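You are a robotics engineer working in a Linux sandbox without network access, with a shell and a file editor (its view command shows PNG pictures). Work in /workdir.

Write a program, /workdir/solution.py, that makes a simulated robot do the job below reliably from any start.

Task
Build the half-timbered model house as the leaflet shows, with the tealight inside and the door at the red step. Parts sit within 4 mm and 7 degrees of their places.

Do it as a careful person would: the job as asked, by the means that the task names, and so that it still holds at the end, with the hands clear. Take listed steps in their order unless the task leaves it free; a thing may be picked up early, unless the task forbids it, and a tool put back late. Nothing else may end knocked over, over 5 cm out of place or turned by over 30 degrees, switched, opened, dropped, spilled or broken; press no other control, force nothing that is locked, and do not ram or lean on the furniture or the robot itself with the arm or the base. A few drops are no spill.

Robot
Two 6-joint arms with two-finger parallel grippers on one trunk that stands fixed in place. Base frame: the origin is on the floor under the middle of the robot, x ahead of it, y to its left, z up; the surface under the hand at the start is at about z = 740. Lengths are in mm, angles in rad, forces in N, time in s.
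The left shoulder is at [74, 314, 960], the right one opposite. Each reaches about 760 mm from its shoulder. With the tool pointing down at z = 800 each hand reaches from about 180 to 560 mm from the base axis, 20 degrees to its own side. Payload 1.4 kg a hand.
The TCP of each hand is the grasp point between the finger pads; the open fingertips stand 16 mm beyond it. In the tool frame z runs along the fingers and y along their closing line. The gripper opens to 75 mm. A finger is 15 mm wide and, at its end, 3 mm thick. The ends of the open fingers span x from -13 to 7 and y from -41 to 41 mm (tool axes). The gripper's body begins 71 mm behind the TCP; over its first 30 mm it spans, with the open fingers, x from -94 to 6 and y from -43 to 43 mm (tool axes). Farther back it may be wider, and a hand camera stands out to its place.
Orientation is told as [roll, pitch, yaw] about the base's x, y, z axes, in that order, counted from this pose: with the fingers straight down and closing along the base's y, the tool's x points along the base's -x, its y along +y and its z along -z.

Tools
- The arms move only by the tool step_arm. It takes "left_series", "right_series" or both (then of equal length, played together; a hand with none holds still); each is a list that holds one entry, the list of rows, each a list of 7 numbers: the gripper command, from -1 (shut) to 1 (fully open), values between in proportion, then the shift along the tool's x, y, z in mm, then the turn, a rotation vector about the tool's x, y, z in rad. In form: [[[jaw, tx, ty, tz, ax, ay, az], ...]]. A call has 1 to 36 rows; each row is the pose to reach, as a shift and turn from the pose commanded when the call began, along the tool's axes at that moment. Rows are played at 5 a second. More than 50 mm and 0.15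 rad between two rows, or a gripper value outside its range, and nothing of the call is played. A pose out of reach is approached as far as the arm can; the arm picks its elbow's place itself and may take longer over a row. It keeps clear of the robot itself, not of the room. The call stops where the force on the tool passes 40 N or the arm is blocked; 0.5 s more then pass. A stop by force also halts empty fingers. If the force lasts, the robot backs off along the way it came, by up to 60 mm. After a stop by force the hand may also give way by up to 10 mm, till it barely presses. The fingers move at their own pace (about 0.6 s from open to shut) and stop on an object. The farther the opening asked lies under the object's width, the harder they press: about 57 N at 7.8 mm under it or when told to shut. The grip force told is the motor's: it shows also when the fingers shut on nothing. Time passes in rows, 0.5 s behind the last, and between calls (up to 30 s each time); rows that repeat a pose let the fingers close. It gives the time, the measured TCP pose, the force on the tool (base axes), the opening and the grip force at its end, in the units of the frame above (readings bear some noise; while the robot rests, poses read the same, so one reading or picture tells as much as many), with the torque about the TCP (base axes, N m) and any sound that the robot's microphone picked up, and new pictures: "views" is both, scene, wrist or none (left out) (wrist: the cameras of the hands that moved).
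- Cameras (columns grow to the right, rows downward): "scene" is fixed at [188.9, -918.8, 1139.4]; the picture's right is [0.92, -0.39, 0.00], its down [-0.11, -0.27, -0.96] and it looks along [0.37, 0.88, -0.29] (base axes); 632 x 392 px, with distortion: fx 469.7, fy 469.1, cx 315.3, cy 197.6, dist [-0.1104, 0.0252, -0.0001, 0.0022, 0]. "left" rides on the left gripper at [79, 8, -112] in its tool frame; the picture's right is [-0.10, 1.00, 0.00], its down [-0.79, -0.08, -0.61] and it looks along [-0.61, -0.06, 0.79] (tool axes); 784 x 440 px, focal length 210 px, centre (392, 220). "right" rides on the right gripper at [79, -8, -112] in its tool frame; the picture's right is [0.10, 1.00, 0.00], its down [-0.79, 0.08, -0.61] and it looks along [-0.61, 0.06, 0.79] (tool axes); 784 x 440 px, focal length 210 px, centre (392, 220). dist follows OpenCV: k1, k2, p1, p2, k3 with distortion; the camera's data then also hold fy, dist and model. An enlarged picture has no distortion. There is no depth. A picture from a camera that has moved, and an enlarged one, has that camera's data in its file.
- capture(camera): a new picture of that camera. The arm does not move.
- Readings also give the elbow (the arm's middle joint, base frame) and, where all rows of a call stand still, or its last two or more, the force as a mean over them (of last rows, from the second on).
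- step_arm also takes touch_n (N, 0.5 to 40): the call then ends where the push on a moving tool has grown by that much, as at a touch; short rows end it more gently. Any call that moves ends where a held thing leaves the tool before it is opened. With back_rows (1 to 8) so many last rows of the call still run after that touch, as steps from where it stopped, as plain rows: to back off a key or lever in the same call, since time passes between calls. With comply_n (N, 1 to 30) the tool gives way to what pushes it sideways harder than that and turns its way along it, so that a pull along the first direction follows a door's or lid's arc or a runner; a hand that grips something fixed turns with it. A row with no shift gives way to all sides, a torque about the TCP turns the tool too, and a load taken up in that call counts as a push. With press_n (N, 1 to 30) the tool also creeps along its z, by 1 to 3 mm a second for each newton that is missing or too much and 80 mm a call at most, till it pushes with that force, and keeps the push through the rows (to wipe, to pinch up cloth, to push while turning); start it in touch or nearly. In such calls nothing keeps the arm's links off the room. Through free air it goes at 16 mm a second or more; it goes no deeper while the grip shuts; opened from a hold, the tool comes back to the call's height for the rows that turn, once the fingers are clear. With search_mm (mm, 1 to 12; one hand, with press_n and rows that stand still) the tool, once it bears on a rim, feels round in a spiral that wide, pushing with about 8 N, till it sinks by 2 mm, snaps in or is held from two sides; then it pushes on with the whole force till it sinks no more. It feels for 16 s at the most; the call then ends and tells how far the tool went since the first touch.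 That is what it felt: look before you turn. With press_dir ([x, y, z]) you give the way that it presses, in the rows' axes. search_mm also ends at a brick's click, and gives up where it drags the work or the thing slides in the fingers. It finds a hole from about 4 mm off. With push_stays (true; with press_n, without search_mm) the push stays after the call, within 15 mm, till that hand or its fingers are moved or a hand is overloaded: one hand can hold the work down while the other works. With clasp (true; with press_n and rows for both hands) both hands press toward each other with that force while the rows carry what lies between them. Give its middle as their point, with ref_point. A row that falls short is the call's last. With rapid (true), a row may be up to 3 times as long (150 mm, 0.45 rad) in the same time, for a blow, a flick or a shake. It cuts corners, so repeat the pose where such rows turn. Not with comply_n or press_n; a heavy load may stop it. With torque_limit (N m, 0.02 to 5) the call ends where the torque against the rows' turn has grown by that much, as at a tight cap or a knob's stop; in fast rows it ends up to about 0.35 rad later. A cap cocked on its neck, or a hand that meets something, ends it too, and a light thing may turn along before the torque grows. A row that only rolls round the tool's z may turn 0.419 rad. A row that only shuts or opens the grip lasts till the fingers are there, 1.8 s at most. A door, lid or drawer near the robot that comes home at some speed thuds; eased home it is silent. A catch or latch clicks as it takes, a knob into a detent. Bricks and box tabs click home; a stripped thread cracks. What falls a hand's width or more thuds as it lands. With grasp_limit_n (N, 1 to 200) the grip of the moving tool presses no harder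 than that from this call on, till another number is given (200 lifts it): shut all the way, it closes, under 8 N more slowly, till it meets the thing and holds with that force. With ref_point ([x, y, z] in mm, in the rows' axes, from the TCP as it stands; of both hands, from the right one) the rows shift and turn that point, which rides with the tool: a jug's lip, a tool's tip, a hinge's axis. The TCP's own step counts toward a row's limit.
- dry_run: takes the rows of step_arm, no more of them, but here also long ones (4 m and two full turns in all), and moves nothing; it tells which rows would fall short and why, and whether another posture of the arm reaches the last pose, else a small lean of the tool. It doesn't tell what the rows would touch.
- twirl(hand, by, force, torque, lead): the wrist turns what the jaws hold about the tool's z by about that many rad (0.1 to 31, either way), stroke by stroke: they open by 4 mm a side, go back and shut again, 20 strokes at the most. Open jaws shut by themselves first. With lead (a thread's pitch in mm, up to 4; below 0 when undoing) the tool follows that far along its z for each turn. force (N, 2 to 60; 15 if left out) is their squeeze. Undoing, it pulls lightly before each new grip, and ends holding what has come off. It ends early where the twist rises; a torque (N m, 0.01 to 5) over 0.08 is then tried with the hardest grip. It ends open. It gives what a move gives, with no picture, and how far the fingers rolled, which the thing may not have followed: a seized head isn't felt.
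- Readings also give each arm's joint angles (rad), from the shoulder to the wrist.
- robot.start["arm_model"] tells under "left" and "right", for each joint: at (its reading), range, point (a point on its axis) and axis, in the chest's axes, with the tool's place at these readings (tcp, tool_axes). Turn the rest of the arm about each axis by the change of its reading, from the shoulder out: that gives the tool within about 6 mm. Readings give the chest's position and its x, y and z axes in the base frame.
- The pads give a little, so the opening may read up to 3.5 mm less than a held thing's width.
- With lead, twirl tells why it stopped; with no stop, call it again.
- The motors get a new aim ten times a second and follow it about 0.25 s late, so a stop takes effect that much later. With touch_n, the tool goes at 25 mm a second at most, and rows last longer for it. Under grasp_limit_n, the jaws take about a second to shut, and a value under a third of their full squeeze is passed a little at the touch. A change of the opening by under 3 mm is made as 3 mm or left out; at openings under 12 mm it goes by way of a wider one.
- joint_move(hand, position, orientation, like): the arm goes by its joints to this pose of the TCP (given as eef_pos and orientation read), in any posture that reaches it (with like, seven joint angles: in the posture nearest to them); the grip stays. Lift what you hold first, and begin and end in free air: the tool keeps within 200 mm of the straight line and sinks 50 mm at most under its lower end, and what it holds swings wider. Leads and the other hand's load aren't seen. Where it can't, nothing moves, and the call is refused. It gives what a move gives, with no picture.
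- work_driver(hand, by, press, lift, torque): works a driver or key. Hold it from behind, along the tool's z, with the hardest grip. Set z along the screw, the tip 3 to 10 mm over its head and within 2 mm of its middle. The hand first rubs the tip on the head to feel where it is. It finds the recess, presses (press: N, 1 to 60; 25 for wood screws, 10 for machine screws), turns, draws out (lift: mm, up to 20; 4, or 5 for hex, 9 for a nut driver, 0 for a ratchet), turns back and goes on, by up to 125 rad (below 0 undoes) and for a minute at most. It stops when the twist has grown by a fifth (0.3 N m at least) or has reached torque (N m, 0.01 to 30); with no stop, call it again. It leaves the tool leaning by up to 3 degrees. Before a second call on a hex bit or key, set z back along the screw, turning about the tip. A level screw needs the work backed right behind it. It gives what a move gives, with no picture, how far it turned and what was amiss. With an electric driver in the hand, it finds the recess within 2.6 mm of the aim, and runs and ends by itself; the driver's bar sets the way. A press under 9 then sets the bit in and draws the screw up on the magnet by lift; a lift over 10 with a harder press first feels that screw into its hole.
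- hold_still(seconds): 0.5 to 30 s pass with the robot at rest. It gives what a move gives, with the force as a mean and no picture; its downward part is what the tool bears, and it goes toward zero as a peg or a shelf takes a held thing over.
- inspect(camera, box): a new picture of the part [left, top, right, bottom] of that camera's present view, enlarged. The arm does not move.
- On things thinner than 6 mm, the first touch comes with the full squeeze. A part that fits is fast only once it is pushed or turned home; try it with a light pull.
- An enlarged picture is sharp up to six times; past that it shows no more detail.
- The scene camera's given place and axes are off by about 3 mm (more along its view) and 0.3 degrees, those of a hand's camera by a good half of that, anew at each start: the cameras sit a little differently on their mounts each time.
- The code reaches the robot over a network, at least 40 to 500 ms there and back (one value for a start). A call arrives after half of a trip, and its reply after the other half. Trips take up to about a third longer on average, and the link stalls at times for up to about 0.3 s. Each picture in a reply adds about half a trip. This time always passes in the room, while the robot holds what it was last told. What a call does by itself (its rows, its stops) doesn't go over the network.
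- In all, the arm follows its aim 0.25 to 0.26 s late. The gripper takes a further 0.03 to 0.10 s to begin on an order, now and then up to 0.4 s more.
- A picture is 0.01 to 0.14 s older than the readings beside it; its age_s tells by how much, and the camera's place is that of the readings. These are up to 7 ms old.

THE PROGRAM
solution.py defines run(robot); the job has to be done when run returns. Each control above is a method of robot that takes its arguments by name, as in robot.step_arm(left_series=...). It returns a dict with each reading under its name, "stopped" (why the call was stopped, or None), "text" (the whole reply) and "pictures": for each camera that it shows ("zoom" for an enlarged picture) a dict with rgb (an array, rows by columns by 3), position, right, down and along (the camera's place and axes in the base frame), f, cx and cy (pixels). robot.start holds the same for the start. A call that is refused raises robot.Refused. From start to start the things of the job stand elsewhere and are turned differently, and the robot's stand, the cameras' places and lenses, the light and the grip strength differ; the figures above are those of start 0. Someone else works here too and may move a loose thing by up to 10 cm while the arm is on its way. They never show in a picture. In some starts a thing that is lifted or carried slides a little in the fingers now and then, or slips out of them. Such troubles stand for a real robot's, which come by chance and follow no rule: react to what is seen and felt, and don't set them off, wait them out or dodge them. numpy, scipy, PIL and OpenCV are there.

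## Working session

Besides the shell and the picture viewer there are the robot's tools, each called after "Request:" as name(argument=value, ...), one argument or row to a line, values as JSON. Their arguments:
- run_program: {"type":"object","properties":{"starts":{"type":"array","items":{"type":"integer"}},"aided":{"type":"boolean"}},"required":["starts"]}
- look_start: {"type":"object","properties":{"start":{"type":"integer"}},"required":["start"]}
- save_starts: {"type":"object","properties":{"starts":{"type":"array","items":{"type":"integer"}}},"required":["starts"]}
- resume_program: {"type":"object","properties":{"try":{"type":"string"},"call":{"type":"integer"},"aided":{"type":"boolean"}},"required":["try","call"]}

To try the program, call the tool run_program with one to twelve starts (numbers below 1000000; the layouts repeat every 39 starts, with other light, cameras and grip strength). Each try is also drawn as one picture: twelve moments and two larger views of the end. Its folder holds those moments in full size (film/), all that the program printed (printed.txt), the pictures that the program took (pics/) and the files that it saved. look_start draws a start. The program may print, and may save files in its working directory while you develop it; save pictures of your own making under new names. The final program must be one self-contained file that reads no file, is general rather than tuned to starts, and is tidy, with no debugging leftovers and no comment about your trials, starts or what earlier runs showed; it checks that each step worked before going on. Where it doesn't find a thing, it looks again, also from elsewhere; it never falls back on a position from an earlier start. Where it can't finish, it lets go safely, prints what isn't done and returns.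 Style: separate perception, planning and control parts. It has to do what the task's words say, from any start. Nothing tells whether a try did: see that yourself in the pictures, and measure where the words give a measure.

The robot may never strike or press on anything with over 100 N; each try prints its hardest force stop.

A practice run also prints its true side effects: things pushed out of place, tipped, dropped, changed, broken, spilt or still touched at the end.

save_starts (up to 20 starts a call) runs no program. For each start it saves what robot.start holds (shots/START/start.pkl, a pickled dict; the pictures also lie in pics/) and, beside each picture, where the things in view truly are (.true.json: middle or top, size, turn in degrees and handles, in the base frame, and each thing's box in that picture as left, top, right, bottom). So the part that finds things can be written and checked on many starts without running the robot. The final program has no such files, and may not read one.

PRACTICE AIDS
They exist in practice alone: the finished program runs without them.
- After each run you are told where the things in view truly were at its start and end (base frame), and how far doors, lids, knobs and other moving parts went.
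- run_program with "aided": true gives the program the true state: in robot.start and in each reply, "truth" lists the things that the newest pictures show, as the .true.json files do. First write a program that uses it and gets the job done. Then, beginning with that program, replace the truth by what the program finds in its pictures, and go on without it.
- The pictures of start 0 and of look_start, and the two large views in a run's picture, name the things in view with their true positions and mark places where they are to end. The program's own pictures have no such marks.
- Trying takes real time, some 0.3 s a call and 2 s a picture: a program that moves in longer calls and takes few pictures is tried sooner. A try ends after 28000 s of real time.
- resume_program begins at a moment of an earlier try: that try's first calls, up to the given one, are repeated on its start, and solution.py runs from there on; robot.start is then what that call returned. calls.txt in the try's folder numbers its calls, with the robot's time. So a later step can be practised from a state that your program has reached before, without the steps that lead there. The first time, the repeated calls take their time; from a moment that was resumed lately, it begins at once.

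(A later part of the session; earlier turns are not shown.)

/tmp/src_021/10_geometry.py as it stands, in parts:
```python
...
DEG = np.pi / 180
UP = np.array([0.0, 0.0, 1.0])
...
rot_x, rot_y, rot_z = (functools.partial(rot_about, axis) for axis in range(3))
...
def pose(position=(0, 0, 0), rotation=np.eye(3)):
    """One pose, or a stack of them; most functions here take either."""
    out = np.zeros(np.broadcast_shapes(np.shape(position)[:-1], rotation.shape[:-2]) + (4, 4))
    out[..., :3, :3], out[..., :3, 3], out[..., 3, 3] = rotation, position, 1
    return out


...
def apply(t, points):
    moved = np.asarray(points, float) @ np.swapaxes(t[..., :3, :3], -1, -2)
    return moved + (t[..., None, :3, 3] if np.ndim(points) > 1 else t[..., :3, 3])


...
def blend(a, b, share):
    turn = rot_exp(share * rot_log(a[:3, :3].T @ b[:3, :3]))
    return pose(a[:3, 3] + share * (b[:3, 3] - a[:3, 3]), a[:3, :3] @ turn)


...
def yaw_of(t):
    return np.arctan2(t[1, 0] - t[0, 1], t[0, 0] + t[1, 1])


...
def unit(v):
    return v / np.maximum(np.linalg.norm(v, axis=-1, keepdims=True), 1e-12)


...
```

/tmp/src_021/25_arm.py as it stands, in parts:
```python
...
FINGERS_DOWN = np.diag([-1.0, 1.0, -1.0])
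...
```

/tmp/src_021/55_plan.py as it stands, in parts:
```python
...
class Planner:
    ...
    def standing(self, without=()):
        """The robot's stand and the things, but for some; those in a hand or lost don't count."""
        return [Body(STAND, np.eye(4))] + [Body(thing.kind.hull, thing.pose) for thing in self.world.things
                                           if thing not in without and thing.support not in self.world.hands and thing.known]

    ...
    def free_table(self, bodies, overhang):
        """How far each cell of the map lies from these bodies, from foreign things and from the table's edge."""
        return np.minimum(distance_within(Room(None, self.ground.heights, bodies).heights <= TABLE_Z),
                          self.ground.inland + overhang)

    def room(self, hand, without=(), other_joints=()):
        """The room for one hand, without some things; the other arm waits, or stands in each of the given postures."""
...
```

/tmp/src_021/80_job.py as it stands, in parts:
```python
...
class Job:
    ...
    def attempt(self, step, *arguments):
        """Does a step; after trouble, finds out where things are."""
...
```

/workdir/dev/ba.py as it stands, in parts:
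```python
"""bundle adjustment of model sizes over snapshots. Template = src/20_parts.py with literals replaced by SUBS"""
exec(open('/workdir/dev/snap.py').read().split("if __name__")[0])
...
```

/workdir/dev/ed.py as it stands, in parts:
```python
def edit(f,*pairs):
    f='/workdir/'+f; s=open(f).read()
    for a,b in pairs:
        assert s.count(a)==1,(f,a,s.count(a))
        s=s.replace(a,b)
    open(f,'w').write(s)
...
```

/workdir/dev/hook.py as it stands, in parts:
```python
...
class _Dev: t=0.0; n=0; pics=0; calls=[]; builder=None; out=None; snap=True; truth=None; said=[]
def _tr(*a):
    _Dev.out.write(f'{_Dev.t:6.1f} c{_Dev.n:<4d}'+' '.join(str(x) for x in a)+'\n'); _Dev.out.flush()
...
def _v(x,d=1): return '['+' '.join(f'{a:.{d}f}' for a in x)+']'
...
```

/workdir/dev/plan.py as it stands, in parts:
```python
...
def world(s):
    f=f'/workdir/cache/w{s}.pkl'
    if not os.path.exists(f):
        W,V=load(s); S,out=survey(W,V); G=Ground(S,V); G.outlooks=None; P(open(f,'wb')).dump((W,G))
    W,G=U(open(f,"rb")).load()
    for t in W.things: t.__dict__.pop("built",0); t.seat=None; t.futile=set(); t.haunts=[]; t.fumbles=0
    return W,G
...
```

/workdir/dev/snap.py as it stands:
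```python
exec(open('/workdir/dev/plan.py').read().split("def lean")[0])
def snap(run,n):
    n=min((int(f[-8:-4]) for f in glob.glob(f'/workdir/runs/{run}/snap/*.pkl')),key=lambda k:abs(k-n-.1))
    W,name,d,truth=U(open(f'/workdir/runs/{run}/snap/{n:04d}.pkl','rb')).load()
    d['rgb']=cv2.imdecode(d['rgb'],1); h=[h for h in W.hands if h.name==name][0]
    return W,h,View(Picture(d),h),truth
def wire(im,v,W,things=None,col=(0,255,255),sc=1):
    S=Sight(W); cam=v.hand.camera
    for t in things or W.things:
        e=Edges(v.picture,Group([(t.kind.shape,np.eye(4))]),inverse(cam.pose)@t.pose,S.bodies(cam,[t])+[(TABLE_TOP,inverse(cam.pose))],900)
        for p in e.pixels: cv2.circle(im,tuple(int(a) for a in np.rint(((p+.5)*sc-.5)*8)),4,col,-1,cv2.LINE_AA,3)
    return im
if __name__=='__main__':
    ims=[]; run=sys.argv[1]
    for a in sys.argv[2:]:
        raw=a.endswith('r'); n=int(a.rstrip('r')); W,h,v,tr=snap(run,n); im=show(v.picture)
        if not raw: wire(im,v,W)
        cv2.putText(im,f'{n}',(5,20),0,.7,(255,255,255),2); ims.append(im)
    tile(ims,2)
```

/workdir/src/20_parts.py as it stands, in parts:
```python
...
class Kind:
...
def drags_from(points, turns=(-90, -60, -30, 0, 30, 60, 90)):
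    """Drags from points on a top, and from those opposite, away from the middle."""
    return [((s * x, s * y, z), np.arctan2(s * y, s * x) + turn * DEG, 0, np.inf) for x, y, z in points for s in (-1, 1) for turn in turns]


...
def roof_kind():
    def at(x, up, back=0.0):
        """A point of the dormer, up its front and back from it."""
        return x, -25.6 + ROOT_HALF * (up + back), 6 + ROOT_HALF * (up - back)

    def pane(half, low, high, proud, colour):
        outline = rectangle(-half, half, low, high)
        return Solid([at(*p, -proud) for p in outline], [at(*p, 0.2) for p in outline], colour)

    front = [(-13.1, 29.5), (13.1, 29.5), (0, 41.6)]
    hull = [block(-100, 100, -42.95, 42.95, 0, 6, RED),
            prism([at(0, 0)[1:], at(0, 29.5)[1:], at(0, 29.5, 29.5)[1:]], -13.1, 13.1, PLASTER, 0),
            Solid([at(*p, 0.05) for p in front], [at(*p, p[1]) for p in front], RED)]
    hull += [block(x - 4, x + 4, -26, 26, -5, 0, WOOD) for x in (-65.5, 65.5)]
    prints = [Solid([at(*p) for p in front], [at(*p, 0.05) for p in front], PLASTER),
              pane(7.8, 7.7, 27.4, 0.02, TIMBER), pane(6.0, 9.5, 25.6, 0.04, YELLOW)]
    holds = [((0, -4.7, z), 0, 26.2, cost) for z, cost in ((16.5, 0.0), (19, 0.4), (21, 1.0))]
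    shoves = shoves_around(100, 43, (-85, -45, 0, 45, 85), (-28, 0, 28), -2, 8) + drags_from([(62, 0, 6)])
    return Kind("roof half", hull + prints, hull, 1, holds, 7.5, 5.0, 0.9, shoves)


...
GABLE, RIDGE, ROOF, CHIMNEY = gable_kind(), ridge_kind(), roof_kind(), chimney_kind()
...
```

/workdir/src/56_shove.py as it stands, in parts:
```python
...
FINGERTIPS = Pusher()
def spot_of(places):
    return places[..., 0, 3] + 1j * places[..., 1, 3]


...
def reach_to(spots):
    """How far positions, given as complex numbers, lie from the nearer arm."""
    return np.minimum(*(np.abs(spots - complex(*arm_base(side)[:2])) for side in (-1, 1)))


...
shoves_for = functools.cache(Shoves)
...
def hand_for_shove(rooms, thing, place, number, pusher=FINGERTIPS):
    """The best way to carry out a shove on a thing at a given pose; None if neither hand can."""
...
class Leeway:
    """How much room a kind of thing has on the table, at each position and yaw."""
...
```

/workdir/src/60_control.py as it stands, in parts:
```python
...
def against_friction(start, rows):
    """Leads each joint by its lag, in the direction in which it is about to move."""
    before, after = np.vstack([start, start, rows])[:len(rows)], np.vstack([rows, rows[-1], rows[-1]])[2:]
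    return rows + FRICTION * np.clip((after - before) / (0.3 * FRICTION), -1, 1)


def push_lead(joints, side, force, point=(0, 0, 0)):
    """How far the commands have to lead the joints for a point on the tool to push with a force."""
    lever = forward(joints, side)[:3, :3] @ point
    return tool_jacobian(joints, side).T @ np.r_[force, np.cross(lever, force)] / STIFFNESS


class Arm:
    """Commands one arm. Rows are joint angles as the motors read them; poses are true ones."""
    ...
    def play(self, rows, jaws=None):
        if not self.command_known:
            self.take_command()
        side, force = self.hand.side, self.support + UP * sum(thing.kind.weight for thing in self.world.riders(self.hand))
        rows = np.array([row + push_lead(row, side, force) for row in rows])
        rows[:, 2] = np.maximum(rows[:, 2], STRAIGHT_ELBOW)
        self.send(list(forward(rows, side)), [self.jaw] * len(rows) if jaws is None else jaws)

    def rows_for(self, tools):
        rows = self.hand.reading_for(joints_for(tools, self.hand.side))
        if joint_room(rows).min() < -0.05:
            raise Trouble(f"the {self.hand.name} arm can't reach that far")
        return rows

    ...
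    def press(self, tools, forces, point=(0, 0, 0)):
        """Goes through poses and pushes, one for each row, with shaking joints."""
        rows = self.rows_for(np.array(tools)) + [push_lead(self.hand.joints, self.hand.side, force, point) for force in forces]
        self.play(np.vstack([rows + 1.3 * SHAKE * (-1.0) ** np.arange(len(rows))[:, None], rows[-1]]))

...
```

```bash
cd /workdir && cat src/70_skills.py
```

```text
# ======================================================================
# Control: shoving a thing, taking a part, and setting it into its place
# ======================================================================

GENTLE_GRIP, FULL_GRIP = 15, 200
DABS = 15
DAB_DEPTH = 3.8
MOST_TRIM = np.array([2.5, 2.5, 0.03])


class Insertion:
    """Lowers a held part into its seat, dabbing until it finds the way in."""

    def __init__(self, crew, hand, thing, goal):
        self.world, self.arm, self.thing, self.goal = crew.world, crew.arms[hand], thing, goal
        self.way_in = np.r_[ENTRY_SHIFTS.get(thing.kind, (0, 0)), 0.0] if goal.final else np.zeros(3)
        self.aside, self.trim = self.way_in, np.zeros(3)  # in x, y and yaw: where it aims, and what the arm needs on top
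        self.lag = 2.3  # so far the part stays over its command on the way down
        self.misses, self.rng = 0, crew.rng

    @property
    def offset(self):
        return inverse(self.world.seat_pose(self.thing.kind, self.goal)) @ self.thing.pose

    @property
    def height(self):
        return self.offset[2, 3]

    @property
    def foot(self):
        return apply(self.thing.place, (0, 0, self.thing.kind.hull.low[2]))

    def tool_at(self, height):
        x, y, yaw = self.aside + self.trim
        return self.world.seat_pose(self.thing.kind, self.goal) @ flat_pose(x, y, height, yaw) @ inverse(self.thing.place)

    def hover(self, height, **options):
        self.arm.settle(self.tool_at(height), self.foot, **options)

    def lower(self, heights, force=0.0):
        forces = np.outer(np.linspace(0, force, len(heights)), -self.goal.pose[:3, 2])
        self.arm.press([self.tool_at(height - self.lag) for height in heights], forces, self.foot)
        self.world.loosen(self.thing, between_pads(self.thing, 0.3, 0.4 * DEG))
        for touched in self.world.carriers(self.thing.kind):
            self.world.loosen(touched, spread(0.15, 0.15, 0, 0.15 * DEG, 0.15 * DEG, 0.1 * DEG))
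        self.world.loosen(self.goal.support, sliding(self.goal.support, 0.2, 0.1 * DEG))

    def is_past(self, rim):
        return self.height < rim - 1.3

    def is_astray(self):
        return abs(self.offset[0, 3]) > SIDE_PLAY.get(self.thing.kind, np.inf)

    def aim_anew(self, rim):
        """Learns from a dab that met the rim, and aims a little elsewhere."""
        self.misses += 1
        miss = np.r_[self.offset[:2, 3], yaw_of(self.offset)] - self.aside
        self.trim = np.clip(self.trim - 0.4 * np.clip(miss, -MOST_TRIM, MOST_TRIM), -MOST_TRIM, MOST_TRIM)
        self.aside = self.way_in + self.rng.uniform(-1, 1, 3) * (1, 1, 0.008) * min(0.3 * (self.misses - 1), 2.2)
        self.lag = min(self.lag + 0.7 * max(self.height - rim - 0.8, 0), 5.5)

    def dab(self, rim):
        """Comes down lightly on a rim; tells whether the part went past it."""
        top, bottom = np.clip(self.height, rim, rim + 2) + 3 + self.lag, max(rim - DAB_DEPTH, -1.0)
        self.lower(np.r_[top, top, top, np.linspace(top, bottom, 9)[1:], bottom, bottom])
        return self.is_past(rim)

    def sink(self):
        """Follows the guides down; tells whether the part is near enough home to be let go."""
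        stride, force = 5.0, 0.0
        while self.height > 1.5 and force < 4 and not self.is_astray():
            before = self.height
            self.lower(np.linspace(before, max(before - stride, -1.0), 7)[1:], force)
            if self.height < before - min(0.3 * stride, 0.5 * before):
                stride = 16.0
            elif self.height > self.goal.depth - 3:
                return False
            else:
                stride, force = 5.0, force + 1.5
        if self.height > min(0.35 * self.goal.depth + 0.6, 7) or self.is_astray():
            return False
        self.aside = self.aside - 1.2 * self.way_in
        self.lower(np.linspace(self.height, -1.0, 6), 0.7)
        return True


class Builder:
    def __init__(self, crew, lookout):
        self.crew, self.lookout, self.world, self.arms = crew, lookout, crew.world, crew.arms
        self.gripped = 0.0  # the opening at which the fingers last met a part

    def check_place(self, hand, thing, must_show):
        before = thing.pose
        there = self.lookout.locate(hand, thing)
        if there is False or must_show and not there:
            raise Missing(base_of(thing))
        distance, angle = offset_between(thing.kind, thing.pose, before)
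        if distance > 14 or angle > 10 * DEG:
            raise Trouble(f"the {base_of(thing).kind.name} stands elsewhere now")

    def reach_for(self, hand, thing, station, approach):
        """Brings the tool to a pose that is given in a thing's frame."""
        arm, way = self.arms[hand], approach.corners[-1]
        self.crew.make_way_for(hand)
        self.crew.go_to(hand, joints_for(shifted(thing.pose @ station, way), hand.side), approach.opening)
        self.check_place(hand, thing, True)
        above = shifted(thing.pose @ station, way)
        with self.crew.way_out(hand, above):
            arm.glide(above, shifted(thing.pose @ station, unit(way) * 6))
            self.check_place(hand, thing, False)
            arm.settle(thing.pose @ station, within=2.0, tries=2)

    def shove(self, shove):
        """Pushes a thing over the table with the shut fingers, and looks where it has got to."""
        hand, thing, arm = shove.hand, shove.thing, self.arms[shove.hand]
        self.reach_for(hand, thing, shifted(shove.tools[0], 5 * UP), shove.approach)
        first = thing.pose
        tools = first @ shove.tools
        with contextlib.suppress(Trouble):
            if shove.drags:
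                arm.drag(tools, shove.tip)
            else:
                arm.push(tools, shove.tip, 0.6 * thing.kind.weight, min(0.6 * thing.kind.weight, 1.5))
        arm.relax()
        start, end, tip = (apply(tool, shove.tip) for tool in (tools[0], tools[-1], hand.pose))
        share = np.clip((tip - start) @ (end - start) / ((end - start) @ (end - start)), 0, 1.3)
        self.world.reset(thing, None, first @ blend(np.eye(4), shove.path[-1], share), sliding(thing, 4, 4 * DEG, 0.3))
        apart = shifted(hand.pose, 6 * UP if shove.drags else 3 * UP + SHOVE_GAP * unit((tools[-2] - tools[-1])[:3, 3]))
        arm.glide(apart, shifted(apart, shove.retreat.corners[-1]))
        if not self.lookout.locate(hand, thing, (12, 14 * DEG)):
            self.lookout.search(thing)
        if gap(thing.pose, first)[0] < 0.2 * gap(shove.path[-1], np.eye(4))[0]:
            thing.futile.add((hand, shove.contact))

    def take(self, thing, taking):
        """Grips a part and lifts it into free air."""
        hand, arm = taking.hand, self.arms[taking.hand]
        thing.haunts, thing.fumbles = [Goal(thing.support, thing.place, guided_depth(thing))] * (thing.support is not None), 0
        self.reach_for(hand, thing, taking.station, taking.approach)
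        arm.set_jaw(0, grasp_limit_n=GENTLE_GRIP if thing.kind is TEALIGHT else FULL_GRIP)
        if not max(taking.width - 5.5, 1.0) < hand.opening < taking.width + 3:
            arm.set_jaw(taking.approach.opening)
            arm.glide(shifted(hand.pose, taking.approach.corners[-1]))
            self.world.loosen(base_of(thing), sliding(base_of(thing), 4, 4 * DEG))
            raise Missing(thing)
        if thing.support is not None:
            self.world.loosen(thing.support, sliding(thing.support, 1.0, 0.5 * DEG))
        self.world.hand_over(thing, hand)
        self.centre_in_hand(thing, taking)
        self.gripped = hand.opening
        lift = [shifted(hand.pose, corner) for corner in taking.lift.corners]
        with self.crew.way_out(hand, lift[-1]):
            arm.glide(*lift)
        self.check_grip(hand)

    def centre_in_hand(self, thing, taking):
        """The closing fingers have centred the part and set it square between them."""
        slack = gap(taking.grip, taking.station)[1] > 1e-3
        if slack:
            thing.place = inverse(taking.grip) @ taking.station @ thing.place
        self.world.loosen(thing, between_pads(thing, 2.5 if slack else 0.7, (4 if slack else 1) * DEG, 5, 5 * DEG))
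        information = np.linalg.inv(between_pads(thing, 300, 3, 0.3, 0.5 * DEG))
        self.world.absorb(thing, taking.hand, inverse(taking.grip), information)

    def has_grip(self, hand):
        return max(self.gripped - 5.0, 1.0) < hand.opening < self.gripped + 5.0

    def check_grip(self, hand):
        if not self.has_grip(hand):
            raise Trouble(f"the {self.crew.held(hand).kind.name} has left the fingers")

    def set_down(self, thing, setting):
        """Carries a held part to its goal and lets it go there."""
        hand, goal, arm = setting.hand, setting.goal, self.arms[setting.hand]
        thing.haunts, thing.fumbles = [goal] * (goal.support is not None) + thing.haunts[-1:], thing.fumbles + 1
        self.crew.make_way_for(hand)
        self.crew.go_to(hand, joints_for(shifted(goal.pose @ inverse(thing.place), setting.entry.corners[-1]), hand.side))
        self.check_grip(hand)
        if goal.final:
            self.crew.post_watcher(hand, thing, setting)
        self.lookout.sight_work(hand, thing, goal, False)
        if np.any(np.greater(gap(inverse(thing.place), setting.grip), (9, 7 * DEG))):
            raise Trouble(f"the {thing.kind.name} has shifted in the fingers")
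        with self.crew.way_out(hand, *(shifted(goal.pose @ inverse(thing.place), corner) for corner in setting.entry.corners)):
            if goal.support is None:
                self.lay_down(hand, goal.pose @ inverse(thing.place))
            else:
                self.insert(hand, thing, goal, setting.entry)
        arm.relax()
        arm.set_jaw(setting.retreat.opening)
        self.world.hand_over(thing, goal.support)
        arm.glide(shifted(hand.pose, setting.retreat.corners[-1]))
        if goal.support is None:
            level = rot_z(yaw_of(thing.pose @ inverse(goal.pose))) @ goal.pose[:3, :3]
            self.world.reset(thing, None, pose((*thing.pose[:2, 3], goal.pose[2, 3]), level), sliding(thing, 2, 2 * DEG, 0.3))
        else:
            self.lookout.confirm(hand, thing, goal)

    def lay_down(self, hand, tool):
        self.arms[hand].settle(shifted(tool, 2 * ENTRY_GAP * UP), tries=1)
        self.arms[hand].press(shifted(tool, np.outer(np.linspace(2, -3.3, 7), UP)), np.outer(np.linspace(0, 0.5, 7), -UP))

    def insert(self, hand, thing, goal, entry):
        insertion, rims = Insertion(self.crew, hand, thing, goal), [goal.depth]
        if goal.depth > 50 and np.hypot(*np.subtract(*entry.corners)[:2]) < 1:
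            rims = [*PEG_TOPS, goal.depth]
        elif goal.depth > 50:
            self.arms[hand].settle(shifted(insertion.tool_at(0), entry.corners[-1]), insertion.foot, 1.5)
        insertion.hover(rims[0] + 2 * ENTRY_GAP, tries=1)
        missed = None
        for _ in range(DABS + len(rims)):
            self.lookout.sight_work(hand, thing, goal, True)
            self.check_grip(hand)
            if missed is not None:
                insertion.aim_anew(missed)
            rim = next((each for each in rims if not insertion.is_past(each)), goal.depth)
            missed = None if insertion.dab(rim) else rim
            if missed is None and rim == goal.depth:
                if insertion.sink():
                    return
                missed = rim
                if insertion.height < rim - 6:
                    self.arms[hand].glide(insertion.tool_at(rim + ENTRY_GAP))
        raise Trouble(f"the {thing.kind.name} doesn't go into its place")
```

```bash
cd /workdir && cat src/60_control.py src/80_job.py
```

```text
# ======================================================================
# Control: moving the soft arms along planned ways
# ======================================================================

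ROW_SHIFT, ROW_TURN, MOST_ROWS = 44.0, 0.13, 36
STIFFNESS = np.array([76.0, 80.0, 70.0, 10.5, 10.0, 10.0]) * 1000  # N mm for one rad
FRICTION = np.array([4.5, 15.0, 9.0, 5.0, 9.0, 8.0]) / 1000  # how far a joint lags its command
SHAKE = np.array([6.0, 16.0, -13.0, 8.0, 10.0, 8.0]) / 1000  # just frees every joint
DYING_SHAKE = np.array([2.2, -2.0, 1.8, -1.6, 1.4, -1.2, 1.0, 0.0])[:, None] * SHAKE
STRAIGHT_ELBOW = 0.34
STRETCHED = 0.8  # from this angle of the shoulder on, the arm swings for a while after a move
HARDEST_PUSH, DRAG_PRESS = 14.0, 4.0


class Trouble(Exception):
    """A step didn't go as planned."""


class Missing(Trouble):
    def __init__(self, thing):
        super().__init__(f"the {thing.kind.name} isn't where it was")
        self.thing = thing


def read_pose(reply, name):
    return pose(reply[name + "_eef_pos"], Rotation.from_euler("xyz", reply[name + "_orientation"]).as_matrix() @ FINGERS_DOWN)


def paced(path, side, pace):
    """Picks rows from a dense path of joint angles, easing in and out; at pace 1 they are the longest allowed."""
    tools = forward(path, side)
    shifts = np.linalg.norm(np.diff(tools[:, :3, 3], axis=0), axis=1)
    turns = np.linalg.norm(np.diff(tools[:, :3, :3], axis=0), axis=(1, 2)) * ROOT_HALF
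    effort = np.r_[0, np.cumsum(np.maximum(shifts / ROW_SHIFT, turns / ROW_TURN) + 1e-9)]
    for count in itertools.count(1):
        steps = np.minimum(pace, 0.35 * np.minimum(np.arange(1, count + 1), np.arange(count, 0, -1)))
        if steps.sum() >= effort[-1]:
            marks = np.cumsum(steps) / steps.sum() * effort[-1]
            return np.stack([np.interp(marks, effort, column) for column in path.T], 1)


def against_friction(start, rows):
    """Leads each joint by its lag, in the direction in which it is about to move."""
    before, after = np.vstack([start, start, rows])[:len(rows)], np.vstack([rows, rows[-1], rows[-1]])[2:]
    return rows + FRICTION * np.clip((after - before) / (0.3 * FRICTION), -1, 1)


def push_lead(joints, side, force, point=(0, 0, 0)):
    """How far the commands have to lead the joints for a point on the tool to push with a force."""
    lever = forward(joints, side)[:3, :3] @ point
    return tool_jacobian(joints, side).T @ np.r_[force, np.cross(lever, force)] / STIFFNESS


class Arm:
    """Commands one arm. Rows are joint angles as the motors read them; poses are true ones."""

    def __init__(self, robot, world, hand):
        self.robot, self.world, self.hand = robot, world, hand
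        self.command, self.command_known, self.resting = None, False, True
        self.jaw, self.support = FULL_OPENING, 0.4 * UP  # the force that makes up for the arm's sag
        self.take_in(robot.start)

    def take_in(self, reply):
        name = self.hand.name
        self.posture = reply[name + "_joint angles"]
        self.world.take_readings(self.hand, joints_for(read_pose(reply, name), self.hand.side), reply[name + "_width"])

    def take_command(self):
        """Makes the present pose the commanded one, from which all rows count."""
        self.command = forward(self.hand.read_joints, self.hand.side)
        angles = Rotation.from_matrix(self.command[:3, :3] @ FINGERS_DOWN).as_euler("xyz")
        with contextlib.suppress(self.robot.Refused):
            self.take_in(self.robot.joint_move(hand=self.hand.name, position=self.command[:3, 3].tolist(),
                                               orientation=angles.tolist(), like=self.posture))
            self.command_known = True

    def send(self, tools, jaws, **options):
        """Has the tool go through poses as they are read, in as few calls as the limits allow."""
        while tools:
            series, last = [], self.command
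            while tools and len(series) < MOST_ROWS and gap(self.command, last)[1] < 2.4:
                share = 1 / max(1.0, *np.divide(gap(last, tools[0]), (49.0, 0.147)))
                self.jaw = jaws[0] if share < 1 else jaws.pop(0)
                last = blend(last, tools[0], share) if share < 1 else tools.pop(0)
                series.append([float(2 * self.jaw / FULL_OPENING - 1), *pose_twist(inverse(self.command) @ last).tolist()])
            try:
                reply = self.robot.step_arm(**{self.hand.name + "_series": [series]}, **options)
            except self.robot.Refused as refusal:
                raise Trouble(f"a move of the {self.hand.name} arm was refused: {refusal}") from None
            self.command = last
            self.take_in(reply)
            self.resting = self.hand.joints[1] < STRETCHED and np.linalg.norm(reply[self.hand.name + "_force"]) < 4
            if reply["stopped"] or "out of reach" in reply["text"]:
                self.command, self.command_known = read_pose(reply, self.hand.name), False
                raise Trouble(f"the {self.hand.name} arm stopped: {reply['stopped'] or 'out of reach'}")

    def come_to_rest(self):
        """Waits till the arm has stopped swinging, since a picture is older than its readings."""
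        for _ in range(6):
            if not self.resting:
                before = self.hand.pose
                self.take_in(self.robot.hold_still(seconds=0.5))
                self.resting = gap(before, self.hand.pose)[0] < 1.0

    def play(self, rows, jaws=None):
        if not self.command_known:
            self.take_command()
        side, force = self.hand.side, self.support + UP * sum(thing.kind.weight for thing in self.world.riders(self.hand))
        rows = np.array([row + push_lead(row, side, force) for row in rows])
        rows[:, 2] = np.maximum(rows[:, 2], STRAIGHT_ELBOW)
        self.send(list(forward(rows, side)), [self.jaw] * len(rows) if jaws is None else jaws)

    def rows_for(self, tools):
        rows = self.hand.reading_for(joints_for(tools, self.hand.side))
        if joint_room(rows).min() < -0.05:
            raise Trouble(f"the {self.hand.name} arm can't reach that far")
        return rows

    def travel(self, corners, opening=None):
        """Follows a path of true joint angles through free air."""
        path = np.vstack([np.linspace(a, b, 40) for a, b in zip(corners, corners[1:])])
        rows = paced(self.hand.reading_for(path), self.hand.side, 1.0)
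        rows = np.vstack([against_friction(self.hand.read_joints, rows), rows[-1]])
        half = len(rows) // 2
        self.play(rows, [self.jaw] * half + [self.jaw if opening is None else opening] * (len(rows) - half))

    def straight_rows(self, tools, pace):
        rows, at = [], self.hand.pose
        for tool in tools:
            path = self.rows_for(np.array([blend(at, tool, share) for share in np.linspace(0, 1, 12)]))
            rows.append(against_friction(path[0], paced(path, self.hand.side, pace)))
            at = tool
        return np.vstack(rows), path[-1]

    def glide(self, *tools, pace=0.35):
        """Moves the tool along straight lines."""
        rows, end = self.straight_rows(tools, pace)
        self.play(np.vstack([rows, rows[-1], end]))

    def settle(self, tool, point=(0, 0, 0), within=1.0, pace=0.35, tries=3):
        """Brings a point on the tool to rest at its place, shaking the joints free of their friction."""
        rows, end = self.straight_rows([tool], pace)
        for attempt in range(tries):
            lead_in = rows if attempt == 0 and gap(self.hand.pose, tool)[0] > 6 else np.zeros((0, 6))
            self.play(np.vstack([lead_in, end + DYING_SHAKE]))
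            miss = apply(tool, point) - apply(self.hand.pose, point)
            self.support = np.clip(self.support + 0.05 * miss.clip(-3, 3), -2, 2)
            if np.linalg.norm(miss) < within:
                break

    def press(self, tools, forces, point=(0, 0, 0)):
        """Goes through poses and pushes, one for each row, with shaking joints."""
        rows = self.rows_for(np.array(tools)) + [push_lead(self.hand.joints, self.hand.side, force, point) for force in forces]
        self.play(np.vstack([rows + 1.3 * SHAKE * (-1.0) ** np.arange(len(rows))[:, None], rows[-1]]))

    def push(self, tools, tip, force, down):
        """Pushes a load along a path with a point of the tool, and fits the force to how far that lags."""
        self.press([blend(self.hand.pose, tools[0], share) for share in (0.3, 0.6, 0.9, 1, 1)],
                   np.outer([0, 0.2, 0.5, 0.8, 1], -down * UP), tip)
        applied = 0.0
        for before, tool in zip(tools, tools[1:]):
            way = unit((tool - before)[:3, 3] * (1, 1, 0))
            shares = np.linspace(0, 1, 4 + int(abs(force - applied) / 2))[1:]
            self.press([blend(before, tool, share) for share in shares],
                       np.outer(applied + shares * (force - applied), way) - down * UP, tip)
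            lag = (apply(tool, tip) - apply(self.hand.pose, tip)) @ way
            applied, force = force, np.clip(force + 0.08 * np.clip(lag, -15, 15), 0, HARDEST_PUSH)

    def drag(self, tools, tip):
        """Presses a point of the tool on a thing and draws it along a path, steadily so that it doesn't slip."""
        self.press([blend(self.hand.pose, tools[0], share) for share in (0.3, 0.6, 0.9, 1, 1, 1)],
                   np.outer([0, 0.2, 0.4, 0.6, 0.8, 1], -DRAG_PRESS * UP), tip)
        path = self.rows_for(np.array([blend(a, b, share) for a, b in zip(tools, tools[1:]) for share in (0.5, 1)]))
        force = DRAG_PRESS * (0.5 * unit((tools[-1] - tools[0])[:3, 3] * (1, 1, 0)) - UP)
        rows = against_friction(path[0], path) + [push_lead(row, self.hand.side, force, tip) for row in path]
        self.play(np.vstack([rows, rows[-1]]))

    def relax(self):
        self.play([self.hand.read_joints] * 2)

    def set_jaw(self, opening, **options):
        """Opens or shuts the fingers while the arm stays as it is."""
        self.send([self.command] * 2, [opening] * 2, **options)
# ======================================================================
# The job: the leaflet's steps in their order, and what to do when one goes wrong
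# ======================================================================

MOST_SITE_STEPS, MOST_STROKES = 16, 8
MOST_STEPS, MOST_SETBACKS = 30, 10  # for one part


class Job:
    def __init__(self, robot):
        self.crew = Crew(robot)
        self.world, self.planner = self.crew.world, self.crew.planner
        self.lookout = Lookout(self.crew)
        self.builder = Builder(self.crew, self.lookout)
        self.plinth, self.setbacks = self.world.things[0], 0
        self.goals = [(kind, Goal(self.plinth, place, kind.depth, True)) for step in LEAFLET for kind, place in step]

    def open_goals(self):
        filled = [(thing.kind, thing.seat.place) for thing in self.world.things if thing.built]
        return [(kind, goal) for kind, goal in self.goals
                if not any(other is kind and gap(place, goal.place)[0] < 1 for other, place in filled)]

    def attempt(self, step, *arguments):
        """Does a step; after trouble, finds out where things are."""
        lost = None
        try:
            return step(*arguments)
        except Trouble as trouble:
            print(f"Setback: {trouble}.")
            self.setbacks += 1
            if isinstance(trouble, Missing):
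                lost = trouble.thing
        for hand in self.world.hands:
            if self.crew.held(hand) and not self.builder.has_grip(hand):
                lost = self.crew.held(hand)
        return lost and self.attempt(self.lookout.search, lost)

    def carry_out(self, move):
        if isinstance(move, Shove):
            self.builder.shove(move)
        elif isinstance(move, Raking):
            self.builder.take(move.post, move.taking)
            for _ in range(MOST_STROKES):
                if not (shove := plan_fetch(self.planner, move.thing, Pusher(move.taking.hand, move.post.kind, move.post.place))):
                    break
                self.builder.shove(shove)
                self.builder.check_grip(move.taking.hand)
        else:
            self.builder.take(move.thing, move.taking)
            self.builder.set_down(move.thing, move.setting)

    def put_away(self, goals=()):
        """Sets down a part that is still in a hand: at one of the goals, or else on a rest. Tells whether there was one."""
        for hand in self.world.hands:
            if thing := self.crew.held(hand):
                standing = self.planner.standing()
                choices = [[each for kind, goal in goals if kind is thing.kind for each in goal.variants(kind)],
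                           self.planner.rests_for(thing, standing),
                           *(self.planner.table_rests(thing.kind, standing, turn) for turn in (*thing.kind.falls, np.eye(3)))]
                settings = (self.planner.setting_for(hand, thing, each) for each in choices[np.clip(thing.fumbles - 2, 0, 2):])
                if not (setting := next(filter(None, settings), None)):
                    raise Trouble(f"there is no way to set the {thing.kind.name} down")
                self.builder.set_down(thing, setting)
                return True
        return False

    def bring_plinth_nearer(self):
        """Does the next move toward a site where the arms reach the whole house; tells whether it is there."""
        if not self.plinth.known:
            raise Missing(self.plinth)
        if self.put_away():
            return False
        move, site = plan_site(self.planner, self.plinth)
        self.crew.choose_waiting(site)
        if move:
            self.carry_out(move)
        return move is None

    def advance(self, kind, goals):
        """Does the next move toward having a part of this kind built in."""
        if self.put_away([(kind, goal) for goal in goals]):
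            return
        things = [thing for thing in self.world.things if thing.kind is kind and not thing.built]
        for thing in [self.plinth] + things:
            if not thing.known:
                raise Missing(base_of(thing))
        if not (move := plan_move(self.planner, things, goals)):
            raise Trouble(f"there is no way to build the {kind.name} in")
        self.carry_out(move)

    def build(self):
        for _ in range(MOST_SITE_STEPS):
            if self.attempt(self.bring_plinth_nearer):
                break
        steps, least = 0, np.inf
        while left := self.open_goals():
            if len(left) < least:
                steps, self.setbacks, least = 0, 0, len(left)
            if steps >= MOST_STEPS or self.setbacks >= MOST_SETBACKS:
                break
            kind, steps = left[0][0], steps + 1
            self.attempt(self.advance, kind, [goal for each, goal in left if each is kind])

    def finish(self):
        for _ in range(4):
            self.attempt(self.put_away)
        for hand in self.world.hands:
            self.attempt(self.crew.step_aside, hand)
        left = self.open_goals()
        print("Not built in: " + ", ".join(kind.name for kind, _ in left) + "." if left else "The house is built.")


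def run(robot):
    cv2.setNumThreads(1)
    job = Job(robot)
    job.lookout.survey()
    job.build()
    job.finish()
```

```bash
cd /workdir && cat dev/drags.py /tmp/t42.py dev/state.py
```

```text
def _build(j):
    global DRAG_PRESS
    roofs=sorted([t for t in j.world.things if t.kind is ROOF and t.known],key=lambda t:reach_to(spot_of(t.pose)))
    t=roofs[0]; S=shoves_for(ROOF); home=spot_of(t.pose)
    for lean,roll,DRAG_PRESS in ((40,0,4),(40,90,4),(20,90,4),(20,0,4),(30,90,4),(40,0,2),(10,90,4),(50,0,4)):
        FINGERTIPS.turns=np.array([rot_y(-lean*DEG)@rot_z(r*DEG)@FINGERS_DOWN for r in {roll,-roll}])
        rooms=[j.planner.room(h,[t]) for h in j.world.hands]; lee=Leeway(j.planner.free_table(j.planner.standing([t]),0),ROOF)
        opts=[]
        for n in np.flatnonzero(S.walls==0)[::2]:
            pl=t.pose@S.paths[n]
            if lee.at(spot_of(pl),np.array([yaw_of(p) for p in pl]))[2:].min()>3: opts.append((reach_to(spot_of(pl[-1]))*.3+abs(spot_of(pl[-1])-home),n))
        for _,n in sorted(opts):
            if sh:=hand_for_shove(rooms,t,t.pose,n):
                c=S.points[n]; a=apply(t.pose,c); _tr('PRESS',lean,roll,DRAG_PRESS); j.attempt(j.carry_out,sh)
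                _Dev.said.append(f'{lean}/{roll}/{DRAG_PRESS}:{np.linalg.norm(apply(t.pose,c)-a):.0f}'); break
Job.build=_build
Job.finish=lambda j:None
_wrap(Arm,'drag',after=lambda r,a,tools,tip:_tr('  drag miss',_v(apply(a.hand.pose,tip)-apply(tools[-1],tip)),'F',_Dev.calls[-1]['reply'][a.hand.name+'_force']))
exec(open('/workdir/dev/state.py').read())
for d,n in (('149',769),('127',684),('150',758),('135',609)):
    fs=sorted(int(f[-8:-4]) for f in glob.glob(f'runs/021_start{d}/state/*.pkl')); n=max(k for k in fs if k<=n)
    W,PL=state('runs/021_start'+d,n)
    t=max([t for t in W.things if t.kind is ROOF and not t.built],key=lambda t:reach_to(spot_of(t.pose)))
    txt=d+fp(t.pose)
    for _ in range(6):
        t0=time.time(); sh=plan_fetch(PL,t,stuck=True) if min(x.least_cost() for x in PL.takings(t))>5 else None
        if not sh: break
        t.place=t.pose@sh.path[-1]; txt+=f' -{"drag" if sh.drags else "push"} lean {np.arccos(-sh.tools[0][2,2])/DEG:.0f}-> {fp(t.pose)} {time.time()-t0:.0f}s'
    print(txt,min(x.least_cost() for x in PL.takings(t)))
exec(open('/workdir/dev/snap.py').read().split("if __name__")[0])
def state(d,n=None):
    """planner as it was before the step at call n (None: the last)"""
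    fs=sorted(glob.glob(f'/workdir/{d}/state/*.pkl')); f=fs[-1] if n is None else f'/workdir/{d}/state/{n:04d}.pkl'
    W,_,waiting,arms,cams=U(open(f,'rb')).load(); G=next(g for x in fs[::-1] if x<=f and (g:=U(open(x,'rb')).load()[1])); G.outlooks=[]
    PL=Planner(W); PL.ground=G; PL.waiting=waiting; return W,PL
def fp(p): return '(%.0f,%.0f,%.0f y%.0f)'%(*p[:3,3],yaw_of(p)/DEG)
def why(PL,t,goals):
    for tk in PL.takings(t):
        ok=np.flatnonzero(np.isfinite(tk.costs)); good=[k for k in ok[:80] if np.isfinite(tk.check(k).cost)]
        print(t.kind.name,fp(t.pose),tk.room.hand.name,'rough',len(ok),'approach',sum(np.isfinite(x.approach.cost) for x in tk.checked.values()),'good',[(int(k),round(tk.costs[k],1)) for k in good][:8])
        for g in goals:
            S=Settings(tk.room,t.kind,g); ok=np.argwhere(np.isfinite(S.costs))[:80]; good=[(int(k),round(S.costs[u,k],1)) for u,k in ok if np.isfinite(S.check(u,k).cost)]
            print('   set',fp(g.pose),'rough',len(ok),'entry',sum(np.isfinite(x.entry.cost) for x in S.checked.values()),good[:8])
def goals_of(W,kind): return [Goal(W.things[0],pl,kind.depth,True) for st in LEAFLET for k,pl in st if k is kind]
```

```bash
cd /workdir && grep -hE "PRESS|drag miss" runs/023_start127/trace.txt | cut -c1-140 | tail -n 16; cat > dev/drags.py <<'EOF'
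DRAG_ROWS=12
def _drag(self, tools, tip):
    self.press([blend(self.hand.pose, tools[0], share) for share in (0.3, 0.6, 0.9, 1, 1, 1)],
               np.outer([0, 0.2, 0.4, 0.6, 0.8, 1], -DRAG_PRESS * UP), tip)
    f0=_Dev.calls[-1]['reply'][self.hand.name+'_force']
    u=np.linspace(0,len(tools)-1,DRAG_ROWS+1)[1:]
    path = self.rows_for(np.array([blend(tools[min(int(x),len(tools)-2)], tools[min(int(x),len(tools)-2)+1], x-min(int(x),len(tools)-2)) for x in u]))
    force = DRAG_PRESS * (0.5 * unit((tools[-1] - tools[0])[:3, 3] * (1, 1, 0)) - UP)
    rows = against_friction(self.rows_for(tools[0]), path) + [push_lead(row, self.hand.side, force, tip) for row in path]
    self.play(np.vstack([rows, rows[-1]]))
    _tr('  drag miss',_v(apply(self.hand.pose,tip)-apply(tools[-1],tip)),'F',f0,_Dev.calls[-1]['reply'][self.hand.name+'_force'],'way',_v((tools[-1] - tools[0])[:3, 3]))
Arm.drag=_drag
def _build(j):
    global DRAG_PRESS, DRAG_ROWS
    roofs=sorted([t for t in j.world.things if t.kind is ROOF and t.known],key=lambda t:reach_to(spot_of(t.pose)))
    t=roofs[0]; S=shoves_for(ROOF); home=spot_of(t.pose)
    for DRAG_PRESS,DRAG_ROWS in ((4,12),(4,2),(9,12),(9,2),(4,30),(6,4),(13,6),(6,1)):
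        FINGERTIPS.turns=np.array([rot_y(-lean*DEG)@rot_z(r*DEG)@FINGERS_DOWN for r in (0,) for lean in (30,40,50)])
        rooms=[j.planner.room(h,[t]) for h in j.world.hands]; lee=Leeway(j.planner.free_table(j.planner.standing([t]),0),ROOF)
        opts=[]
        for n in np.flatnonzero(S.walls==0)[::2]:
            pl=t.pose@S.paths[n]
            if lee.at(spot_of(pl),np.array([yaw_of(p) for p in pl]))[2:].min()>3: opts.append((reach_to(spot_of(pl[-1]))*.3+abs(spot_of(pl[-1])-home),n))
        for _,n in sorted(opts):
            if sh:=hand_for_shove(rooms,t,t.pose,n):
                c=S.points[n]; a=apply(t.pose,c); _tr('PRESS',DRAG_PRESS,DRAG_ROWS); j.attempt(j.carry_out,sh)
                _Dev.said.append(f'{DRAG_PRESS}N/{DRAG_ROWS}r:{np.linalg.norm(apply(t.pose,c)-a):.0f}'); break
Job.build=_build
Job.finish=lambda j:None
EOF
python3 - <<'EOF'
exec(open('dev/ed.py').read())
edit('src/20_parts.py',("drags_from([(62, 0, 6)])","drags_from([(45, 0, 6)])"))
EOF
./build.sh dev/hook.py dev/drags.py; cat dev/hook.py | head -n 70
```

```text
  11.0 c10  PRESS 40 0 4
  34.1 c18    drag miss [-0.7 3.0 -0.7] F [3.5, -0.7, 2.1]
  36.9 c21  PRESS 40 90 4
  52.1 c28    drag miss [0.7 -4.3 -0.3] F [-1.2, 2.0, 3.2]
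  54.8 c31  PRESS 20 90 4
  75.3 c41    drag miss [-0.9 1.0 -0.2] F [3.2, -0.7, 3.0]
  78.0 c44  PRESS 20 0 4
  93.1 c51    drag miss [0.2 -2.6 0.5] F [-2.3, 1.5, 2.7]
  95.8 c54  PRESS 30 90 4
 110.9 c61    drag miss [-3.6 0.5 -0.5] F [2.9, -1.9, 2.7]
 113.6 c64  PRESS 40 0 2
 131.2 c72    drag miss [0.2 -2.1 -1.1] F [-2.8, 0.8, 2.7]
 133.9 c75  PRESS 10 90 4
 151.3 c84    drag miss [-2.0 2.1 0.2] F [3.1, -2.1, 1.7]
 155.2 c88  PRESS 50 0 4
 170.4 c95    drag miss [-5.2 -14.6 -10.2] F [-1.0, -0.2, 2.7]
# ---------------- development only: logging ----------------
import pickle as _pickle, time as _time, traceback as _tb, os as _os, builtins as _bi
class _P(_pickle.Pickler):
    def persistent_id(s,o): return o.name if isinstance(o,Kind) else '#'+o.__name__ if isinstance(o,type) and o.__module__==Kind.__module__ else None
class _Dev: t=0.0; n=0; pics=0; calls=[]; builder=None; out=None; snap=True; truth=None; said=[]
def _tr(*a):
    _Dev.out.write(f'{_Dev.t:6.1f} c{_Dev.n:<4d}'+' '.join(str(x) for x in a)+'\n'); _Dev.out.flush()
def print(*a): _tr('PRINT',*a); _Dev.said.append(f'{_Dev.t:.0f}s '+' '.join(map(str,a)))
def _v(x,d=1): return '['+' '.join(f'{a:.{d}f}' for a in x)+']'
def _tw(T): t=pose_twist(T); return _v(t[:3])+_v(t[3:]/DEG)
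def _f(p): return '(%.0f,%.0f,%.0f y%.0f)'%(*p[:3,3],yaw_of(p)/DEG)
class _Proxy:
    def __init__(s,r): s._r=r; s.start=r.start; s.Refused=r.Refused
    def __getattr__(s,name):
        def call(**k):
            try: r=getattr(s._r,name)(**k)
            except s.Refused as e: _tr('REFUSED',name,e); raise
            _Dev.n+=1; _Dev.t=r.get('time_s',_Dev.t)
            if r.get('truth'): _Dev.truth=r['truth']
            if r.get('stopped'): _tr('STOPPED',r['stopped'])
            snd=[l for l in r.get('text','').split('\n') if 'sound' in l.lower() or 'heard' in l.lower()]
            if snd: _tr('SOUND',snd)
            if name=='inspect': _Dev.last=r['pictures']['zoom']
            _Dev.calls.append(dict(n=_Dev.n,name=name,args=k,reply={a:b for a,b in r.items() if a!='pictures'}))
            return r
        return call
def _wrap(cls,name,before=None,after=None):
    f=getattr(cls,name)
    def g(*a,**k):
        if before: before(*a,**k)
        r=f(*a,**k)
        if after: after(r,*a,**k)
        return r
    setattr(cls,name,g)
def _snap(v,c,box):
    _Dev.pics+=1
    if _Dev.snap:
        _os.makedirs('snap',exist_ok=True); d=dict(_Dev.last); d['rgb']=cv2.imencode('.png',d['rgb'],[cv2.IMWRITE_PNG_COMPRESSION,1])[1]
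        with open(f'snap/{_Dev.n:04d}.pkl','wb') as f: _P(f).dump((c.world,c.hand.name,d,_Dev.truth))
    _tr('  view',c.hand.name,f'zoom {v.picture.f/210:.1f}')
_wrap(Camera,'view',after=_snap)
_wrap(Arm,'send',after=lambda r,a,*x,**k:_Dev.calls[-1].update(side=a.hand.name,command=joints_for(a.command,a.hand.side),read=a.hand.read_joints,true=a.hand.joints,sag=a.support))
def _fit(fit,s,v,t,cov=None):
    if _Dev.job.planner.ground is not None:
        _tr(f'    fit {t.kind.name} q{fit.quality:.2f} n{fit.count}',_tw(inverse(t.pose)@v.hand.camera.pose@fit.place),'' if cov is None else 'wide')
_wrap(Sight,'fit',after=_fit)
_wrap(Arm,'settle',after=lambda r,a,tool,point=(0,0,0),*x,**k:_tr('  settle miss',_v(apply(a.hand.pose,point)-apply(tool,point)),_v(rot_log(a.hand.pose[:3,:3]@tool[:3,:3].T)/DEG),'sag',_v(a.support)))
def _pressed(r,a,tools,force,point=(0,0,0)):
    rep=_Dev.calls[-1]['reply']; _Dev.calls[-1]['press']=force
    if not _Dev.job.crew.held(a.hand): _tr('  push',_v(force[-1]),'miss',_v(apply(a.hand.pose,point)-apply(tools[-1],point)),_v(rot_log(a.hand.pose[:3,:3]@tools[-1][:3,:3].T)/DEG,0),'F',rep[a.hand.name+'_force'])
_wrap(Arm,'press',after=_pressed)
_wrap(Insertion,'lower',after=lambda r,i,h,f=0:_tr('  press',len(h),f'to {h[-1]:.1f} f{f}',_tw(i.offset),'aim',_v(i.aside[:2]),_v(i.trim[:2]),'w',i.arm.hand.opening))
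_wrap(Arm,'set_jaw',after=lambda r,a,o,**k:_tr('  jaw',f'{o:.0f} ->',a.hand.opening,'grip',_Dev.calls[-1]['reply'].get(a.hand.name+'_grasp_force')))
_wrap(Arm,'glide',after=lambda r,a,*t,**k:_tr('  glide miss',_v(a.hand.pose[:3,3]-t[-1][:3,3]),'w',a.hand.opening))
_wrap(Arm,'travel',after=lambda r,a,c,*x,**k:_tr('  travel',a.hand.name,len(c),_v(a.hand.pose[:3,3],0),'w',a.hand.opening))
_wrap(Room,'route',after=lambda r,*a:r[1]>0 and _tr('  ROUTE DIP %.0f'%r[1]))
_wrap(Job,'__init__',after=lambda r,b,robot:setattr(_Dev,'job',b))
def _dump(name):
    j=_Dev.job; g=j.planner.ground; o,g.outlooks=g.outlooks,[]
    with open(name,'wb') as f: _P(f).dump((j.world,g))
    g.outlooks=o
def _surveyed(r,b):
    _tr('SURVEY',*[t.kind.name[:6]+_f(t.pose) for t in b.world.things if t.support is None]); _dump('world.pkl')
_wrap(Lookout,'survey',after=_surveyed)
_wrap(Lookout,'search',before=lambda l,t,*a:_tr('SEARCH',t.kind.name,_f(t.pose)),after=lambda r,l,t,*a:_tr('FOUND',t.kind.name,_f(t.pose),'up',_v(t.pose[2,:3])))
def _sh(b,s): _Dev.meant=s.thing.pose@s.path[-1]; _tr('SHOVE',s.thing.kind.name,s.hand.name,_f(s.thing.pose),'->',_f(_Dev.meant),f'lean {np.arccos(-s.tools[0][2,2])/DEG:.0f}')
_wrap(Builder,'shove',before=_sh,after=lambda r,b,s:_tr('SHOVED',_f(s.thing.pose),'off',_v((s.thing.pose-_Dev.meant)[:2,3],0),'%.0f'%(yaw_of(inverse(_Dev.meant)@s.thing.pose)/DEG)))
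_wrap(Builder,'take',before=lambda b,t,k:_tr('TAKE',t.kind.name,k.hand.name,_f(t.pose),f'cost {k.cost:.1f} lean {np.arccos(-(t.pose@k.station)[2,2])/DEG:.0f} slack {gap(k.grip,k.station)[1]/DEG:.0f}','grip',_v(apply(k.grip,(0,0,PAD))),f'cpu {_time.process_time():.0f}'))
_wrap(Builder,'set_down',before=lambda b,t,s:_tr('SET',t.kind.name,_f(s.goal.pose),f'cost {s.cost:.1f} lean {np.arccos(-(s.goal.pose@inverse(t.place))[2,2])/DEG:.0f}','' if s.goal.final else 'REST'),after=lambda r,b,t,s:_tr('DONE',t.kind.name,_tw(inverse(s.goal.pose)@t.pose)))
_wrap(Lookout,'sight_work',after=lambda r,b,h,t,g,*a:_tr('  work',_tw(inverse(b.world.seat_pose(t.kind,g))@t.pose),'seat',_v((inverse(g.pose)@b.world.seat_pose(t.kind,g))[:2,3]),'sd',_v(np.sqrt(np.diag(b.world.doubt(t,g.support)))*[1,1,1,57,57,57],2)))
```

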